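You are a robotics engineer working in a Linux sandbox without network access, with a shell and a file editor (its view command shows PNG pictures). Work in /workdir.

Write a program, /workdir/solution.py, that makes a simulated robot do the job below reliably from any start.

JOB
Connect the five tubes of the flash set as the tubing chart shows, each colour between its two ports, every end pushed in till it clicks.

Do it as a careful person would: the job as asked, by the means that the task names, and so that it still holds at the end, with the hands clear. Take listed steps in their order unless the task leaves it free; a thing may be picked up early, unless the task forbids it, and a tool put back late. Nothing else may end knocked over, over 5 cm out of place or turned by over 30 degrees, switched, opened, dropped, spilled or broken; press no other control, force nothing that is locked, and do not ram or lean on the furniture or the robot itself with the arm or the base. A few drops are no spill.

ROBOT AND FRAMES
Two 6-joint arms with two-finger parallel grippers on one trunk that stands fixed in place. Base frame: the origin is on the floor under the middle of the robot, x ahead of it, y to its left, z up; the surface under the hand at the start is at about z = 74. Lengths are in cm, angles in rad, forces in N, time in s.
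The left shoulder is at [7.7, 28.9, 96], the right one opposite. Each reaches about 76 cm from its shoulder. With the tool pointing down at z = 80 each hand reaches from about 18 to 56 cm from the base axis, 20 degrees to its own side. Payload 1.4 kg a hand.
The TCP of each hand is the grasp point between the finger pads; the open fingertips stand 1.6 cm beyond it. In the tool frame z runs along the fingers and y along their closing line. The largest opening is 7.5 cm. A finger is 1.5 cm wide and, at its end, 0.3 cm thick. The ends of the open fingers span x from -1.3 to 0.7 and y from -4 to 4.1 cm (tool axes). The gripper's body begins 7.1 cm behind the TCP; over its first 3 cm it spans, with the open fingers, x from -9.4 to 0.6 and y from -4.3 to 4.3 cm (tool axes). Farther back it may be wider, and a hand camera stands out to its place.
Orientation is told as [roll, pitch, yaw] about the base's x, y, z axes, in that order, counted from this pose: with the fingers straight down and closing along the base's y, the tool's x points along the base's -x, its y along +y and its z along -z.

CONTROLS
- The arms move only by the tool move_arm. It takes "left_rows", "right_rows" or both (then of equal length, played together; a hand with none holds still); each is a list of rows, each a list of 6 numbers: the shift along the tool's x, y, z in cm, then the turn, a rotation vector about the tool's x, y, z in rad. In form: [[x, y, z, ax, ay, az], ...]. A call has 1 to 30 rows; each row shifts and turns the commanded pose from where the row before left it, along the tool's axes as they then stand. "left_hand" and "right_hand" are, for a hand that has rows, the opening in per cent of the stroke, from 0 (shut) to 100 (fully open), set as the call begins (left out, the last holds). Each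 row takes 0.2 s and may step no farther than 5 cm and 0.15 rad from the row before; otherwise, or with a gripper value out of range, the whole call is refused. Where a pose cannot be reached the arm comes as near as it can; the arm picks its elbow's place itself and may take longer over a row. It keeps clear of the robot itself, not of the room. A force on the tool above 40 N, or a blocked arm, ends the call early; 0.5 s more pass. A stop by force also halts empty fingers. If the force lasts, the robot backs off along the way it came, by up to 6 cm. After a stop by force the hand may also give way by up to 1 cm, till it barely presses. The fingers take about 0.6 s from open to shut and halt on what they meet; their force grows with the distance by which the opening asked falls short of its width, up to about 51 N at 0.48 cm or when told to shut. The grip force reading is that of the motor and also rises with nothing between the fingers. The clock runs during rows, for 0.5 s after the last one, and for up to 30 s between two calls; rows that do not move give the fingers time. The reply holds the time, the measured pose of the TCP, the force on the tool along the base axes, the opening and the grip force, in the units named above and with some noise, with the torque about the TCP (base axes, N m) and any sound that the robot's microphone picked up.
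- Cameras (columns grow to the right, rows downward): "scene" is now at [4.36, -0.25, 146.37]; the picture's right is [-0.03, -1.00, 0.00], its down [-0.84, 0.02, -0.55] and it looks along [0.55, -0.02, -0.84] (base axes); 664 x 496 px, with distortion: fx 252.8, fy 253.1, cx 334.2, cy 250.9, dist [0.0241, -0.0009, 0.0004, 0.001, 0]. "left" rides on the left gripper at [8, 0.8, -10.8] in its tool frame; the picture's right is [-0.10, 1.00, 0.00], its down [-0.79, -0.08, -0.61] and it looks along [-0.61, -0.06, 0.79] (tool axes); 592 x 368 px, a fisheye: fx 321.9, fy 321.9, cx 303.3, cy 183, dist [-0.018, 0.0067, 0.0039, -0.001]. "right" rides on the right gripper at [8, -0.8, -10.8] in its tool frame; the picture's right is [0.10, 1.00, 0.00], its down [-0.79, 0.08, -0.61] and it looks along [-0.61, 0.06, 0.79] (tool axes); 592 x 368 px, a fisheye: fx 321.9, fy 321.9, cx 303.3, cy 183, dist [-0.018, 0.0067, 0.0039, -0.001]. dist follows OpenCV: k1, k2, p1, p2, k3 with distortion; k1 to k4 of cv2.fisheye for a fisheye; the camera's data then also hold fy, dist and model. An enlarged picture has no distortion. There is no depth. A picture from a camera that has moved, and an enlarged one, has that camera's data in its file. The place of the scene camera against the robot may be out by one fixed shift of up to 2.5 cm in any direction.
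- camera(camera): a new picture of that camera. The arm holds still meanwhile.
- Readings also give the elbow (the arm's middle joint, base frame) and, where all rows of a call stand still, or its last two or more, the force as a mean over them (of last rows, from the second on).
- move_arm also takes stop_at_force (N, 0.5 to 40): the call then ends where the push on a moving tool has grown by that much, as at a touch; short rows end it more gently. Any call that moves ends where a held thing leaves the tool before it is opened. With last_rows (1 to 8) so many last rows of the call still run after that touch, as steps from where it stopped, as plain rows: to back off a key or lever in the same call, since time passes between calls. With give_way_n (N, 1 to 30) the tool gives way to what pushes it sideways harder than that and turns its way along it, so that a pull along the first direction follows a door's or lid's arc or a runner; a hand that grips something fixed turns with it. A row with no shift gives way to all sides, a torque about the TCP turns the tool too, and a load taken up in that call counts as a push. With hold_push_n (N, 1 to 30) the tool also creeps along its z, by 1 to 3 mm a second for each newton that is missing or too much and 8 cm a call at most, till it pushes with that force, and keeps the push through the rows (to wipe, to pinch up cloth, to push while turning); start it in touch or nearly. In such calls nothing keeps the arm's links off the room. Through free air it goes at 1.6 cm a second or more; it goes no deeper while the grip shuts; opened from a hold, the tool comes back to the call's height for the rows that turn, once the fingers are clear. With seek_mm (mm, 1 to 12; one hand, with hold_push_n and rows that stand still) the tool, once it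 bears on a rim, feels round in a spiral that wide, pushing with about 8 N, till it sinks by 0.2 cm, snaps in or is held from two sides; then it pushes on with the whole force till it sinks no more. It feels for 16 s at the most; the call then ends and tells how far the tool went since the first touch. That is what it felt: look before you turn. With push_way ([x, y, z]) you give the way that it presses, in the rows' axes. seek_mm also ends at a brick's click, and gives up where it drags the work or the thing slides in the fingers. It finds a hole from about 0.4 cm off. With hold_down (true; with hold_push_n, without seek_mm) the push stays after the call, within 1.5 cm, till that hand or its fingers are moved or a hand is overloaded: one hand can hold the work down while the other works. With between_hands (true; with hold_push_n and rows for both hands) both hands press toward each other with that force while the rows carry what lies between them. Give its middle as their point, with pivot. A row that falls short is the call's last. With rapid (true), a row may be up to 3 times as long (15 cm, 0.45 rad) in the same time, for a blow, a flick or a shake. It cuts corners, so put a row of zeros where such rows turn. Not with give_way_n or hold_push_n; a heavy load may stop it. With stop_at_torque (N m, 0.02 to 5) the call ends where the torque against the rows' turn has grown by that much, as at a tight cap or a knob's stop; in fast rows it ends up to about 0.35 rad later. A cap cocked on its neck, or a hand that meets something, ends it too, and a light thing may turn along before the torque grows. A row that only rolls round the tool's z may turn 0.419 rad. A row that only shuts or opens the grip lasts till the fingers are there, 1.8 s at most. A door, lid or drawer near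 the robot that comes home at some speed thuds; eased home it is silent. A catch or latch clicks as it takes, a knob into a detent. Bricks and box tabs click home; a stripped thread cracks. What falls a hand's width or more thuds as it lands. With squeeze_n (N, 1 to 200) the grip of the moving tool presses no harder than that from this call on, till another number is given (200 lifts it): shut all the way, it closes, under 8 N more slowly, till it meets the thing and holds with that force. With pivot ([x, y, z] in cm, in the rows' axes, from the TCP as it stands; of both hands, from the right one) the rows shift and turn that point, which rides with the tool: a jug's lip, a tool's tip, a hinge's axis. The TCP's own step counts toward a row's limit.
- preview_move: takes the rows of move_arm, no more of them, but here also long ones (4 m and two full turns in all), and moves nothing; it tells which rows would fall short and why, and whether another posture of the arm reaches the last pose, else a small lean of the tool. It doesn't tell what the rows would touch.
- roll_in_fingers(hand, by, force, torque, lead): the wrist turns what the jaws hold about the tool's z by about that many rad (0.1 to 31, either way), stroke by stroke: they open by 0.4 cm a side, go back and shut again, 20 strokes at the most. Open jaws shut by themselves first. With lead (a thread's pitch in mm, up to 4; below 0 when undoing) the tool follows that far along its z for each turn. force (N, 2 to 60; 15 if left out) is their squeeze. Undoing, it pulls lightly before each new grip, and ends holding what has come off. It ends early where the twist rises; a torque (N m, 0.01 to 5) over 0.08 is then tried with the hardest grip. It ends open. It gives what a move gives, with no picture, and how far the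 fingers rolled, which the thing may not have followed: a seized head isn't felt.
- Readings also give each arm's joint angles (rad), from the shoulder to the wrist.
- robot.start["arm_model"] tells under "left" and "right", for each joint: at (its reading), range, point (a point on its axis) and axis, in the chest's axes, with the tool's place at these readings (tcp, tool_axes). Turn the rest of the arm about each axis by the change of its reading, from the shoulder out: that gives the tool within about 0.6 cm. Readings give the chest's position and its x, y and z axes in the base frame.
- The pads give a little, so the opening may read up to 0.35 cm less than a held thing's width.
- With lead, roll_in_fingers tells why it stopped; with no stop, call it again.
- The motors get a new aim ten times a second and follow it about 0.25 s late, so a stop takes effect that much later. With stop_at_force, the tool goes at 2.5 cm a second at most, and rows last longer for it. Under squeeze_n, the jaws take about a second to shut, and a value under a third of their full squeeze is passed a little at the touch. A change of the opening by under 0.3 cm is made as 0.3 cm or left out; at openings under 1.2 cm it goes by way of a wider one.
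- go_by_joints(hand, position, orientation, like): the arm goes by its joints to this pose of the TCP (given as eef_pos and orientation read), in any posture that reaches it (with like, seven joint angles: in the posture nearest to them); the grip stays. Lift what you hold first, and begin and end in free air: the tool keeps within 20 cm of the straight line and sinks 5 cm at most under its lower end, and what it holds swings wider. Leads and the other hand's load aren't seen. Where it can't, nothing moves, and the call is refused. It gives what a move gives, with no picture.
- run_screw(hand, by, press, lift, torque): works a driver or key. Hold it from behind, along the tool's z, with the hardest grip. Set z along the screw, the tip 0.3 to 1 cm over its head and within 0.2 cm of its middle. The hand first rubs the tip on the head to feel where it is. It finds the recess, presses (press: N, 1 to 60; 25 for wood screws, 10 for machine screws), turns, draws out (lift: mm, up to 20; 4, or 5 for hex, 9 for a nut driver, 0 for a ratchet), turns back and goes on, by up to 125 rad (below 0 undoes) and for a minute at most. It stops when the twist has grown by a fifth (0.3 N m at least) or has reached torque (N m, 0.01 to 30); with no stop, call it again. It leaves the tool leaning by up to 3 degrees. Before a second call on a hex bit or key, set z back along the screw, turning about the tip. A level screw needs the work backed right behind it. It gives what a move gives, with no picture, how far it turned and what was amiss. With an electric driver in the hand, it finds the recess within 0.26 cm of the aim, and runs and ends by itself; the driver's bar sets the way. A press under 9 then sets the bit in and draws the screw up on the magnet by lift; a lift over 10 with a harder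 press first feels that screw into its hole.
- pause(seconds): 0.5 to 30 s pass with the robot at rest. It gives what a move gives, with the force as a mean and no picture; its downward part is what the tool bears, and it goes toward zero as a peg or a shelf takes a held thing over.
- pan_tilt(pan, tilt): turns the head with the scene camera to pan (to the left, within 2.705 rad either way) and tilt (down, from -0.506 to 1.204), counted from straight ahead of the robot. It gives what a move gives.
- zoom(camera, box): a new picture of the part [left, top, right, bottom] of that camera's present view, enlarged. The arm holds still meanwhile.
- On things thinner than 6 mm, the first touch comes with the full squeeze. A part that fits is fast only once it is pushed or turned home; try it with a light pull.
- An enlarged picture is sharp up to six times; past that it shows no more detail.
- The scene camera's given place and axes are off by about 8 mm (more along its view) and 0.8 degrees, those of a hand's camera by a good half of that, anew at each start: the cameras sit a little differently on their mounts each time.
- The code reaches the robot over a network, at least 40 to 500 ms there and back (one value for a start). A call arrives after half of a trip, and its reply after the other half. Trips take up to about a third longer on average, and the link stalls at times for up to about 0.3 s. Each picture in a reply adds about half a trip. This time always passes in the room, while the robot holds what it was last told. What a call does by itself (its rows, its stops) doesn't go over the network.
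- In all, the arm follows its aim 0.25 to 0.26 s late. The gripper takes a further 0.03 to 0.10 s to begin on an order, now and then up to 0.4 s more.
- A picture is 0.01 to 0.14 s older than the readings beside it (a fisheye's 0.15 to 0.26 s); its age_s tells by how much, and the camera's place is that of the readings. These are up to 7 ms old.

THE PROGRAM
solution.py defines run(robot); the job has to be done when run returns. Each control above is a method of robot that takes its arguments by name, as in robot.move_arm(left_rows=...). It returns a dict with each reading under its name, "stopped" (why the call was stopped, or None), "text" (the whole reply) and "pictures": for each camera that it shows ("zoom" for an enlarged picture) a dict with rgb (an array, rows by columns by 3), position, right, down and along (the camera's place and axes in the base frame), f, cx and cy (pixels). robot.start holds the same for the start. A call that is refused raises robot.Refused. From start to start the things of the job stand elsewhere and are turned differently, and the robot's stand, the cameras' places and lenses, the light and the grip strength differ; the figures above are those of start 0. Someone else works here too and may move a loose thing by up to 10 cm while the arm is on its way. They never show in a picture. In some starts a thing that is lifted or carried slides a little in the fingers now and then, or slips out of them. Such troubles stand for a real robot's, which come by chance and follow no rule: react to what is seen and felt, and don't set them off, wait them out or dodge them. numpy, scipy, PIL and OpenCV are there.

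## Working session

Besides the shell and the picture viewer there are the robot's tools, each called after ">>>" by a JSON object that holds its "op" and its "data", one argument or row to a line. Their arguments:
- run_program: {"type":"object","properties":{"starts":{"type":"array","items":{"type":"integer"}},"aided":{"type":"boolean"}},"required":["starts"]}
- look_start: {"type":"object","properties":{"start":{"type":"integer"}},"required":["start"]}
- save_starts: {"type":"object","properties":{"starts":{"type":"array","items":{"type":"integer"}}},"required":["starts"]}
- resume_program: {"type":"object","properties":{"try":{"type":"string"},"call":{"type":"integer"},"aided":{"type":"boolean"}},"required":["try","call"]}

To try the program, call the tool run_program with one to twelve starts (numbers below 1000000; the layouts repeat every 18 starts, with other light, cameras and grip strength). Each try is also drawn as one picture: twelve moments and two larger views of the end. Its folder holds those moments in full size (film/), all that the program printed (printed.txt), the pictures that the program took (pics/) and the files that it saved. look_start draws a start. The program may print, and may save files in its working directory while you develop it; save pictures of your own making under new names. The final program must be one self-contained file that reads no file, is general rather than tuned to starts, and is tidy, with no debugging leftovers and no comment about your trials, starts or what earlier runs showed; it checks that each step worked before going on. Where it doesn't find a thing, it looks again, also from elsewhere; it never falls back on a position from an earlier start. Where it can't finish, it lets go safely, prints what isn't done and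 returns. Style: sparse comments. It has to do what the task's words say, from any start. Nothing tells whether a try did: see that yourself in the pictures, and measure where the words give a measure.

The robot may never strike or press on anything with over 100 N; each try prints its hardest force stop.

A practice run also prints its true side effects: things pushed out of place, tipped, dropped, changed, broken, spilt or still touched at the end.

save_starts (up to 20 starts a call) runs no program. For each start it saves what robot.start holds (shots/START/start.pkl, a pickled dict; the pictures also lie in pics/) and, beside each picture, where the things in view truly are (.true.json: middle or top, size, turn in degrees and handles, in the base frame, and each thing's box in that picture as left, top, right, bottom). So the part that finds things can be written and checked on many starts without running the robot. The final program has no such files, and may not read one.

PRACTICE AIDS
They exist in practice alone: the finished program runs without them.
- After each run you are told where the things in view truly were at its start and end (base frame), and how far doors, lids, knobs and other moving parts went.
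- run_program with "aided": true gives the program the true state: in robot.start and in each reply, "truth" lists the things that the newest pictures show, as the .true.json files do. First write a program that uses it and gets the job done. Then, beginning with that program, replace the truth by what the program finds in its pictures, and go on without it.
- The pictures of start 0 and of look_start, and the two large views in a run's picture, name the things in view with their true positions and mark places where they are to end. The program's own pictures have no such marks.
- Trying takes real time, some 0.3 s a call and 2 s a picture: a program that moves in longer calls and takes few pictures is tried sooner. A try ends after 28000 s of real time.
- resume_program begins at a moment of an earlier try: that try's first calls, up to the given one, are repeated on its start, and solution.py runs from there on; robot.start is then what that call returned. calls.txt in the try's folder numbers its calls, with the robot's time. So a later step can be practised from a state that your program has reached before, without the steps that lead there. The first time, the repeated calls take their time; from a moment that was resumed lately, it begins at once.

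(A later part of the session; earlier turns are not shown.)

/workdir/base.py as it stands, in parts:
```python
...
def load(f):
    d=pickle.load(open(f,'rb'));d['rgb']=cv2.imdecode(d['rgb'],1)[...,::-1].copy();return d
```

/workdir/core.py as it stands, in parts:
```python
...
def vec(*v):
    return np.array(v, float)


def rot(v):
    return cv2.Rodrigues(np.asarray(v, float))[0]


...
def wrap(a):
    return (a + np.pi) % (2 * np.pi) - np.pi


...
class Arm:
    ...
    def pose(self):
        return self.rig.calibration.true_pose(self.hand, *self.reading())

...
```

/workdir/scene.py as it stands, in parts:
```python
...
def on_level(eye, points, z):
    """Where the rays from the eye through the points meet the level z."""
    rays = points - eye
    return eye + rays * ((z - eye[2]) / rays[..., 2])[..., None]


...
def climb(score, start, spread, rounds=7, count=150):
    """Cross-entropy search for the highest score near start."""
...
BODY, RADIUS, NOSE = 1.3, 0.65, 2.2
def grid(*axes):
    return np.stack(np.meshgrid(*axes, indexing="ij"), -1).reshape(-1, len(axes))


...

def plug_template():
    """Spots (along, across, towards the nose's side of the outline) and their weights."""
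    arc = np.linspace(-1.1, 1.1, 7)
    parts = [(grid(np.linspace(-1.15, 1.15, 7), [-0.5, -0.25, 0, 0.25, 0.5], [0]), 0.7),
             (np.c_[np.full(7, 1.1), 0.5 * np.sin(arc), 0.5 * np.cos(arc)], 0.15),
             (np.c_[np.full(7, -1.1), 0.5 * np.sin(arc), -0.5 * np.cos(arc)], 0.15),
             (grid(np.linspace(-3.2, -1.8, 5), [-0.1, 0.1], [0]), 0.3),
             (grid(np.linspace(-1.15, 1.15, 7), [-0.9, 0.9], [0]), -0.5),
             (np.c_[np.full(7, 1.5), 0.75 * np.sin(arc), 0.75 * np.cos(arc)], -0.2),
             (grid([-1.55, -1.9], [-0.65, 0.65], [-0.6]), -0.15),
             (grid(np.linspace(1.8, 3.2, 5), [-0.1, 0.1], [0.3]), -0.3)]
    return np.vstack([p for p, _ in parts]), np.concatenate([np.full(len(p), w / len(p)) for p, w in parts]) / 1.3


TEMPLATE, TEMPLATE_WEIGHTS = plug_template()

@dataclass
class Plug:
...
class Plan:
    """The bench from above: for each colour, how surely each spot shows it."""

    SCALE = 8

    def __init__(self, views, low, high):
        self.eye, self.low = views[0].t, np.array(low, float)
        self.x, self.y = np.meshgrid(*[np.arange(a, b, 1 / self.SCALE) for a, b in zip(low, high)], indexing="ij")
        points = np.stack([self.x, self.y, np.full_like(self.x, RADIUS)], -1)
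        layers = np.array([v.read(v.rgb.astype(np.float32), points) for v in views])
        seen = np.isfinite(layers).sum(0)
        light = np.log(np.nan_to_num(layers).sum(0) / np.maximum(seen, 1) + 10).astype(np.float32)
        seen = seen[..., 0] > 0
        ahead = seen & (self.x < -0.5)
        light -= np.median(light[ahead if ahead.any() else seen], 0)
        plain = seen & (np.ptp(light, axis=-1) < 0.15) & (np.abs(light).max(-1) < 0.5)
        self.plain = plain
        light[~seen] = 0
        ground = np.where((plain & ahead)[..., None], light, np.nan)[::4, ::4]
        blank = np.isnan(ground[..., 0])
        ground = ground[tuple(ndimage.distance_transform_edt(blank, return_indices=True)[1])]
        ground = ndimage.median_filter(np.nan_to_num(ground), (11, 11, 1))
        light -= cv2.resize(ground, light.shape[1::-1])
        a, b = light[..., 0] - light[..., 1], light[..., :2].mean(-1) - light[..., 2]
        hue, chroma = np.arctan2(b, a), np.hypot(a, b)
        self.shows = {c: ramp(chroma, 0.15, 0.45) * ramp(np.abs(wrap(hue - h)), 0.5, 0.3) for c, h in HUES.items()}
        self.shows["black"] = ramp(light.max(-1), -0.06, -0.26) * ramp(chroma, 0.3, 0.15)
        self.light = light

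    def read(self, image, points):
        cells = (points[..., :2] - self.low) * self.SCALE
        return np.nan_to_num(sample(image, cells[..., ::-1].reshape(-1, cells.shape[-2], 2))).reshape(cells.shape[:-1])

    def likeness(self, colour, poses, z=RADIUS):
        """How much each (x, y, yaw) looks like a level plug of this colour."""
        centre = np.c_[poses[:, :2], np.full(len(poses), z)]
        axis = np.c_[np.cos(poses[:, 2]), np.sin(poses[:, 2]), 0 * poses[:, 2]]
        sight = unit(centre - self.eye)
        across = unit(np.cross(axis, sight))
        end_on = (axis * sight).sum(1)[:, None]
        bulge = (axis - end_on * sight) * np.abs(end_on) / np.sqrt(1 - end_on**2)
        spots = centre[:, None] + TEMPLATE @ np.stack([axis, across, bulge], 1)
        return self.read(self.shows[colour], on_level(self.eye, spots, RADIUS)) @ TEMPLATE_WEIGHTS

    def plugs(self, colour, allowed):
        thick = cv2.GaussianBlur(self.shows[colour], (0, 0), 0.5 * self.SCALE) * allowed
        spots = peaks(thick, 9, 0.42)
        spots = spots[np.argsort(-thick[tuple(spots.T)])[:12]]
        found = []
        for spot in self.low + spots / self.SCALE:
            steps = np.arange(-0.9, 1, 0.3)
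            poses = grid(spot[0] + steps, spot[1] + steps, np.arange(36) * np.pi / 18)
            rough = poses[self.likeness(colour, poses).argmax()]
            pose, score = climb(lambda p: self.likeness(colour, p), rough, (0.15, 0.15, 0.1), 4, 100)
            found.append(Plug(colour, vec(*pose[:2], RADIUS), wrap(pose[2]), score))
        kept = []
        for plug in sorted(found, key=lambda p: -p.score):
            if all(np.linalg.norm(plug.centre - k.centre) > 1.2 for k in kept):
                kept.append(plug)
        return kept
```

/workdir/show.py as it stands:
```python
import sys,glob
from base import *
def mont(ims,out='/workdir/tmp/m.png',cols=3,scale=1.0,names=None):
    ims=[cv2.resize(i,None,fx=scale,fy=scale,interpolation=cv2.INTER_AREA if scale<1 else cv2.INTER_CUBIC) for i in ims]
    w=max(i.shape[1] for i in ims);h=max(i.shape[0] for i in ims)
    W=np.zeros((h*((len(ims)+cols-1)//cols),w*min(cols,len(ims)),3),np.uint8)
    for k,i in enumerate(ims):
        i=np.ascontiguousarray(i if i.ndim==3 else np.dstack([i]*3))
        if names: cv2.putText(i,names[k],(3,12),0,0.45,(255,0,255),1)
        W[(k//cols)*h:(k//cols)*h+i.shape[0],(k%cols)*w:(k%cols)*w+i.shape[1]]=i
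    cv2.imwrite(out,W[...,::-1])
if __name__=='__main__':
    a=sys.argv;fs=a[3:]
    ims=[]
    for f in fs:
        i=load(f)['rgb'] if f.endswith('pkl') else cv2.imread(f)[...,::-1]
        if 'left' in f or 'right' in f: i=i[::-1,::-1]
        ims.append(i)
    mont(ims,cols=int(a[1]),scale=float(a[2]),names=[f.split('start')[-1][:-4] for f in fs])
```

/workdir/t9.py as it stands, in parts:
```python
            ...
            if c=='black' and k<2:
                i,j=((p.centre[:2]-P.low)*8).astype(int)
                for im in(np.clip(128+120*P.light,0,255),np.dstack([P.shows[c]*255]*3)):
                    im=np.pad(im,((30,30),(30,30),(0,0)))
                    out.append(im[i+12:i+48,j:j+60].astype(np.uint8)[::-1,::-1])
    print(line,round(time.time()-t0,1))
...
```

View /workdir/tmp/m.png

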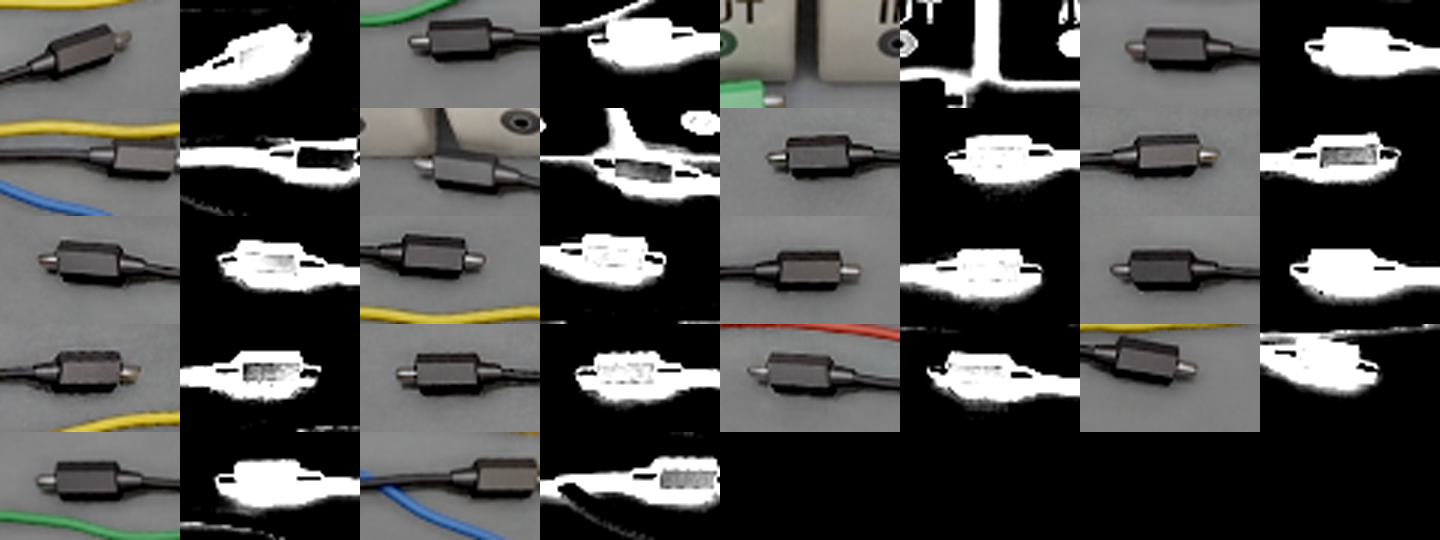

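```bash
cd /workdir; python3 - <<'E'
s=open('scene.py').read()
a=s.index('def plug_template');b=s.index('@dataclass')
s=s[:a]+'''def plug_outline():
    """Spots on a plug's outline as (along, across, bulge of an end face), their normals and weights."""
    parts = []
    for side in (-1, 1):
        out = vec(0, side, 0)
        parts += [(vec(u, 0.7 * side, 0), out, 1.0) for u in np.linspace(-1.1, 1.1, 7)]
        parts += [(vec(u, r * side, 0), out, 0.7) for u, r in ((-1.9, 0.37), (-2.2, 0.31), (-2.7, 0.25), (-3.2, 0.25))]
        parts += [(vec(u, 0.25 * side, 0), out, -0.7) for u in (2.7, 3.2)]
        parts += [(vec(BODY, v * side, np.sqrt(0.49 - v * v)), X, 1.0) for v in (0.15, 0.36, 0.52)]
        parts += [(vec(-BODY, v * side, -np.sqrt(0.49 - v * v)), -X, 1.0) for v in (0.56,)]
    points, normals, weights = map(np.array, zip(*parts))
    return points, normals, weights / weights[weights > 0].sum()


OUTLINE, OUTLINE_NORMALS, OUTLINE_WEIGHTS = plug_outline()
INSIDE = grid(np.linspace(-1.1, 1.1, 6), [-0.45, -0.15, 0.15, 0.45], [0])


'''+s[b:]
s=s.replace('''        spots = centre[:, None] + TEMPLATE @ np.stack([axis, across, bulge], 1)
        return self.read(self.shows[colour], on_level(self.eye, spots, RADIUS)) @ TEMPLATE_WEIGHTS
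''','''        frame = np.stack([axis, across, bulge], 1)

        def at(image, spots):
            return self.read(image, on_level(self.eye, centre[:, None] + spots @ frame, RADIUS))

        step, ink = 0.14 * OUTLINE_NORMALS, self.ink[colour]
        edges = np.tanh(2 * np.maximum(at(ink, OUTLINE - step) - at(ink, OUTLINE + step), 0))
        return 0.75 * edges @ OUTLINE_WEIGHTS + 0.25 * at(self.shows[colour], INSIDE).mean(1)
''')
s=s.replace('''        self.light = light
''','''        self.ink = dict(self.shows, black=-1.5 * np.minimum(light.max(-1), 0))
        self.light = light
''')
s=s.replace("steps = np.arange(-0.9, 1, 0.3)","steps = np.arange(-0.9, 1, 0.2)").replace("SCALE = 8","SCALE = 10")
s=s.replace("            found.append(Plug(colour, vec(*pose[:2], RADIUS), wrap(pose[2]), score))","            if self.read(allowed.astype(np.float32), pose[None, :2])[0] > 0.5:\n                found.append(Plug(colour, vec(*pose[:2], RADIUS), wrap(pose[2]), score))")
open('scene.py','w').write(s)
t=open('t9.py').read().replace('P.low)*8','P.low)*10').replace('P.x<-.3','P.x<-.5').replace("im[i+12:i+48,j:j+60]","im[i+10:i+50,j:j+60]")
open('t9.py','w').write(t)
E
python3 t9.py
```

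```text
0 red 0.94(0.0,-0.0,93) 0.93(0.0,0.0,-86) 0.44! yel 0.94(0.1,-0.1,129) 0.84(0.0,-0.0,-75) 0.46! gre 0.96(-0.0,-0.0,101) 0.96(0.1,-0.1,-74) blu 0.97(0.0,-0.1,87) 0.97(-0.0,0.0,-91) bla 0.90(-0.0,-0.0,-71) 0.90(-0.0,-0.1,92) 0.47! 1.8
1 red 0.95(0.0,0.1,-99) 0.95(-0.0,-0.1,78) 0.44! yel 0.88(0.0,-0.1,-95) 0.81(-0.0,0.0,86) 0.47! gre 0.95(0.0,-0.1,90) 0.93(0.2,-0.0,-81) 0.39! blu 0.97(0.0,-0.0,86) 0.97(0.0,-0.0,-91) bla 0.90(0.0,-0.1,86) 0.79(0.0,-0.0,-81) 0.51! 1.7
2 red 0.96(-0.0,0.0,-91) 0.95(0.0,-0.1,88) 0.42! yel 0.77(-0.0,0.0,-92) 0.73(-0.1,-0.1,91) 0.46! gre 0.97(-0.0,-0.0,-93) 0.96(0.0,-0.0,85) blu 0.97(-0.1,-0.1,90) 0.97(0.0,-0.0,-101) 0.44! bla 0.62(0.1,0.8,-92) 0.59(-0.1,-2.5,89) 0.48! 1.6
3 red 0.95(0.1,-0.0,90) 0.85(0.0,-0.0,-89) 0.44! yel 0.92(-0.0,-0.1,95) 0.86(0.1,-0.0,-84) 0.46! gre 0.97(-0.0,-0.0,-99) 0.96(-0.0,-0.1,79) blu 0.97(-0.0,-0.1,88) 0.96(0.0,0.1,-90) bla 0.90(-0.0,-0.0,90) 0.84(0.0,-0.1,-88) 0.39! 1.3
4 red 0.96(0.0,-0.0,-93) 0.95(0.0,-0.1,86) 0.42! yel 0.94(-0.0,-0.0,87) 0.90(-0.0,-0.0,-91) 0.45! gre 0.97(-0.0,0.0,-95) 0.96(0.0,-0.1,83) blu 0.96(-0.1,-0.1,84) 0.96(-0.1,0.1,-93) bla 0.91(-0.1,-0.0,-95) 0.87(-0.1,-0.0,85) 0.46! 1.5
5 red 0.94(-0.1,-0.1,94) 0.84(0.0,-0.0,-85) 0.44! yel 0.87(0.0,-0.0,-92) 0.82(0.0,0.0,87) 0.46! gre 0.95(-0.1,-0.1,75) 0.94(0.1,0.0,-103) blu 0.97(0.0,-0.0,85) 0.96(-0.0,0.0,-93) bla 0.92(0.1,-0.1,88) 0.90(-0.0,-0.0,-89) 0.40! 1.5
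6 red 0.97(0.1,0.0,-105) 0.95(-0.0,-0.1,75) 0.41! yel 0.92(-0.0,-0.0,95) 0.91(0.0,0.0,-83) 0.46! gre 0.97(0.0,-0.1,-83) 0.97(-0.0,-0.1,107) blu 0.97(-0.0,-0.1,84) 0.96(-0.0,0.0,-94) bla 0.89(-0.1,-0.1,90) 0.87(0.1,0.0,-87) 0.34! 1.3
7 red 0.95(0.1,-0.1,85) 0.94(-0.0,0.0,-95) 0.44! yel 0.95(-0.0,-0.0,101) 0.88(0.0,-0.1,-77) 0.45! gre 0.97(0.0,-0.0,-88) 0.97(0.0,-0.1,88) blu 0.97(-0.0,-0.0,87) 0.97(0.0,-0.0,-90) bla 0.88(-0.1,0.0,-100) 0.86(-0.0,-0.1,85) 0.52! 1.3
8 red 0.96(0.1,0.0,-92) 0.96(-0.0,-0.1,87) 0.42! yel 0.91(-0.0,-0.0,-89) 0.89(0.0,-0.0,89) 0.46! gre 0.97(0.0,-0.0,-91) 0.96(-0.0,-0.1,86) blu 0.97(0.0,0.0,-110) 0.95(0.1,0.0,62) 0.39! bla 0.91(0.0,-0.1,89) 0.83(-0.0,-0.1,-90) 0.48! 1.6
[0.0232, 0.0012, 0.0002, -0.0133] 0.04881226162779559
[-0.0255, 0.0011, -0.0002, -0.0297] 0.09511837114464149
```

```bash
cd /workdir; cat > t10.py <<'E'
from scene import *
from show import mont
import time,pickle
np.set_printoptions(precision=2,suppress=True,linewidth=200)
A=pickle.load(open('tmp/sv.pkl','rb'))
vs,tr=A[2];P=Plan(vs,(-24,-80),(5,34));O=vec(48.5,26.75,74)
ok=(P.x>-19)&(P.y>-73.5)&((P.x<-.5)|(P.y>4)|(P.y<-62.5))
for p in P.plugs('black',ok): print(p)
out=[]
for k,v in tr.items():
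    if v=='black':
        c=np.array(k)-O;print(c,P.likeness('black',np.array([[c[0],c[1],y] for y in np.radians([75,80,85,90,-85,-90,-95])])))
        i,j=((c[:2]-P.low)*10).astype(int)
        for im in(np.clip(128+120*P.light,0,255),np.dstack([P.shows['black']*255]*3),np.dstack([np.clip(P.ink['black']*150,0,255)]*3)):
            out.append(im[i-25:i+25,j-45:j+45].astype(np.uint8)[::-1,::-1])
mont(out,cols=3,scale=5)
E
python3 t10.py
```

```text
Plug(colour='black', centre=array([ -2.74, -49.63,   0.65]), yaw=np.float64(-1.608324739204928), score=np.float64(0.6246309350109727))
Plug(colour='black', centre=array([ -0.94, -12.55,   0.65]), yaw=np.float64(1.5620655009590312), score=np.float64(0.590048479564164))
Plug(colour='black', centre=array([ -1.49, -16.61,   0.65]), yaw=np.float64(-1.5567104422781322), score=np.float64(0.4816124351776164))
Plug(colour='black', centre=array([ -2.98, -38.43,   0.65]), yaw=np.float64(-1.379289439985742), score=np.float64(0.4759084096151418))
Plug(colour='black', centre=array([ 4.05, 29.12,  0.65]), yaw=np.float64(1.6899470761920412), score=np.float64(0.37406723061239044))
[ -0.8  -10.05   0.6 ] [0.52 0.58 0.51 0.44 0.42 0.46 0.55]
[ -2.8  -50.45   0.7 ] [0.45 0.56 0.57 0.53 0.62 0.73 0.65]
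```

View /workdir/tmp/m.png

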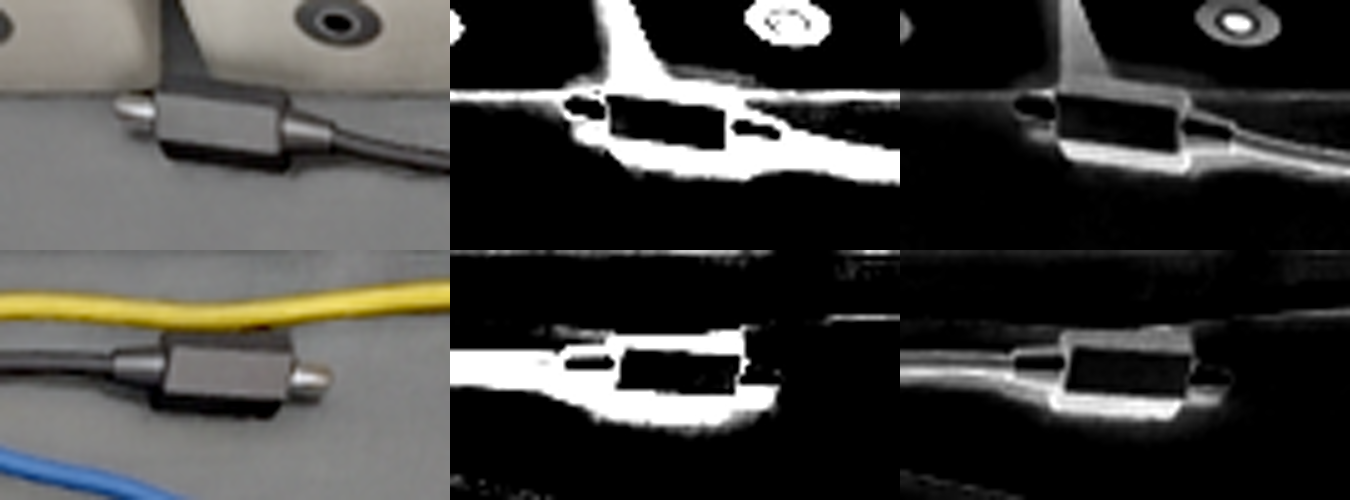

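```bash
cd /workdir; python3 - <<'E'
s=open('scene.py').read()
a=s.index('    def plugs(self')
s=s[:a]+'''    def plugs(self, colour, allowed):
        """The likeliest plugs of a colour that have their middle on an allowed spot."""
        thick = (cv2.GaussianBlur(self.solid[colour], (0, 0), 0.4 * self.SCALE) > 0.6) & allowed
        spots = self.low + np.argwhere(thick[::2, ::2]) * 2 / self.SCALE
        if not len(spots):
            return []
        yaws = np.arange(32) * np.pi / 16
        scores = np.array([self.likeness(colour, np.c_[spots, np.full(len(spots), yaw)]) for yaw in yaws])
        best, found = scores.max(0), []
        while best.max() > 0.4 and len(found) < 6:
            k = best.argmax()
            pose, score = climb(lambda p: self.likeness(colour, p), [*spots[k], yaws[scores[:, k].argmax()]],
                                (0.15, 0.15, 0.1), 4, 100)
            found.append(Plug(colour, vec(*pose[:2], RADIUS), wrap(pose[2]), score))
            offset = (spots - spots[k]) @ rot(pose[2] * Z)[:2, :2]
            best[(np.abs(offset) < (3.0, 1.0)).all(1)] = 0
        return sorted(found, key=lambda p: -p.score)
'''
s=s.replace("at(self.shows[colour], INSIDE)","at(self.solid[colour], INSIDE)")
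s=s.replace('''        self.light = light
''','''        disc = cv2.getStructuringElement(cv2.MORPH_ELLIPSE, (11, 11))
        self.solid = dict(self.shows, black=cv2.morphologyEx(self.shows["black"], cv2.MORPH_CLOSE, disc))
        self.light = light
''')
open('scene.py','w').write(s)
E
python3 t9.py | cut -c1-260
```

```text
0 red 0.94(0.0,-0.0,94) 0.93(0.0,0.0,-86) yel 0.94(0.1,-0.1,129) 0.84(0.0,-0.0,-75) gre 0.96(-0.0,-0.1,101) 0.96(0.1,-0.1,-74) blu 0.97(0.0,-0.1,87) 0.97(-0.0,0.0,-91) bla 0.90(-0.0,-0.0,-71) 0.90(-0.0,-0.1,92) 0.52! 1.0
1 red 0.95(0.0,0.1,-100) 0.95(-0.0,-0.1,79) yel 0.89(0.0,-0.1,-95) 0.81(0.0,0.0,86) gre 0.95(0.0,-0.1,90) 0.93(0.2,-0.0,-81) blu 0.97(0.0,-0.0,85) 0.97(0.0,-0.0,-92) bla 0.90(0.0,-0.1,86) 0.87(0.0,-0.1,-80) 0.56! 0.8
2 red 0.96(-0.0,0.0,-91) 0.95(0.0,-0.1,88) yel 0.77(-0.0,0.0,-92) 0.73(-0.1,-0.1,91) gre 0.97(-0.0,-0.0,-93) 0.96(0.0,-0.0,85) blu 0.97(-0.1,-0.1,90) 0.96(0.0,-0.0,-101) bla 0.86(0.0,-0.0,-92) 0.75(-0.0,-0.1,80) 0.60! 0.9
3 red 0.95(0.1,-0.0,90) 0.85(0.0,-0.0,-89) yel 0.92(-0.0,-0.1,95) 0.86(0.0,-0.0,-84) gre 0.97(-0.0,-0.0,-98) 0.96(-0.0,-0.1,79) blu 0.97(-0.0,-0.1,88) 0.96(0.0,0.1,-90) bla 0.90(-0.0,-0.1,-88) 0.90(-0.0,-0.0,90) 0.58! 0.8
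4 red 0.96(0.0,-0.0,-93) 0.95(0.0,-0.1,86) yel 0.94(0.0,-0.0,87) 0.90(-0.0,-0.0,-91) gre 0.97(-0.0,0.0,-95) 0.96(-0.0,-0.1,83) blu 0.96(-0.1,-0.1,84) 0.96(-0.1,0.1,-93) bla 0.90(-0.0,-0.1,-93) 0.89(-0.1,-0.1,85) 0.55! 0.8
5 red 0.94(-0.1,-0.1,94) 0.84(0.0,-0.0,-84) yel 0.87(0.0,-0.0,-92) 0.82(0.1,0.0,87) gre 0.95(-0.0,-0.1,75) 0.94(0.1,0.0,-102) blu 0.97(0.0,-0.0,85) 0.96(-0.0,0.0,-93) bla 0.92(-0.0,-0.1,-89) 0.92(0.1,-0.1,88) 0.59! 0.8
6 red 0.97(0.1,0.0,-105) 0.95(-0.0,-0.1,75) yel 0.92(-0.0,-0.0,95) 0.91(0.0,0.0,-83) gre 0.97(0.0,-0.1,-82) 0.97(-0.0,-0.1,106) blu 0.97(-0.0,-0.1,84) 0.96(-0.0,-0.0,-94) bla 0.91(-0.1,-0.0,90) 0.91(0.1,0.0,-87) 0.54! 0.7
7 red 0.95(0.1,-0.1,84) 0.94(-0.0,0.0,-95) yel 0.95(-0.0,-0.0,101) 0.88(0.0,-0.1,-77) gre 0.97(0.0,-0.0,-88) 0.97(0.0,-0.1,89) blu 0.97(-0.0,-0.0,87) 0.97(0.0,0.0,-90) bla 0.89(-0.1,-0.0,-100) 0.88(-0.0,-0.1,85) 0.63! 1.0
8 red 0.96(0.1,0.0,-92) 0.96(-0.0,-0.1,87) yel 0.91(-0.0,-0.0,-89) 0.89(0.0,-0.0,88) gre 0.97(0.0,-0.0,-91) 0.96(-0.0,-0.1,86) blu 0.97(0.0,0.0,-111) 0.95(0.1,0.0,62) bla 0.91(0.0,-0.0,89) 0.88(-0.0,-0.0,-89) 0.57! 1.0
[0.0231, 0.0011, 0.0002, -0.0137] 0.048776811146722845
[-0.0493, -0.0013, -0.0001, -0.0236] 0.039682298939554474
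```

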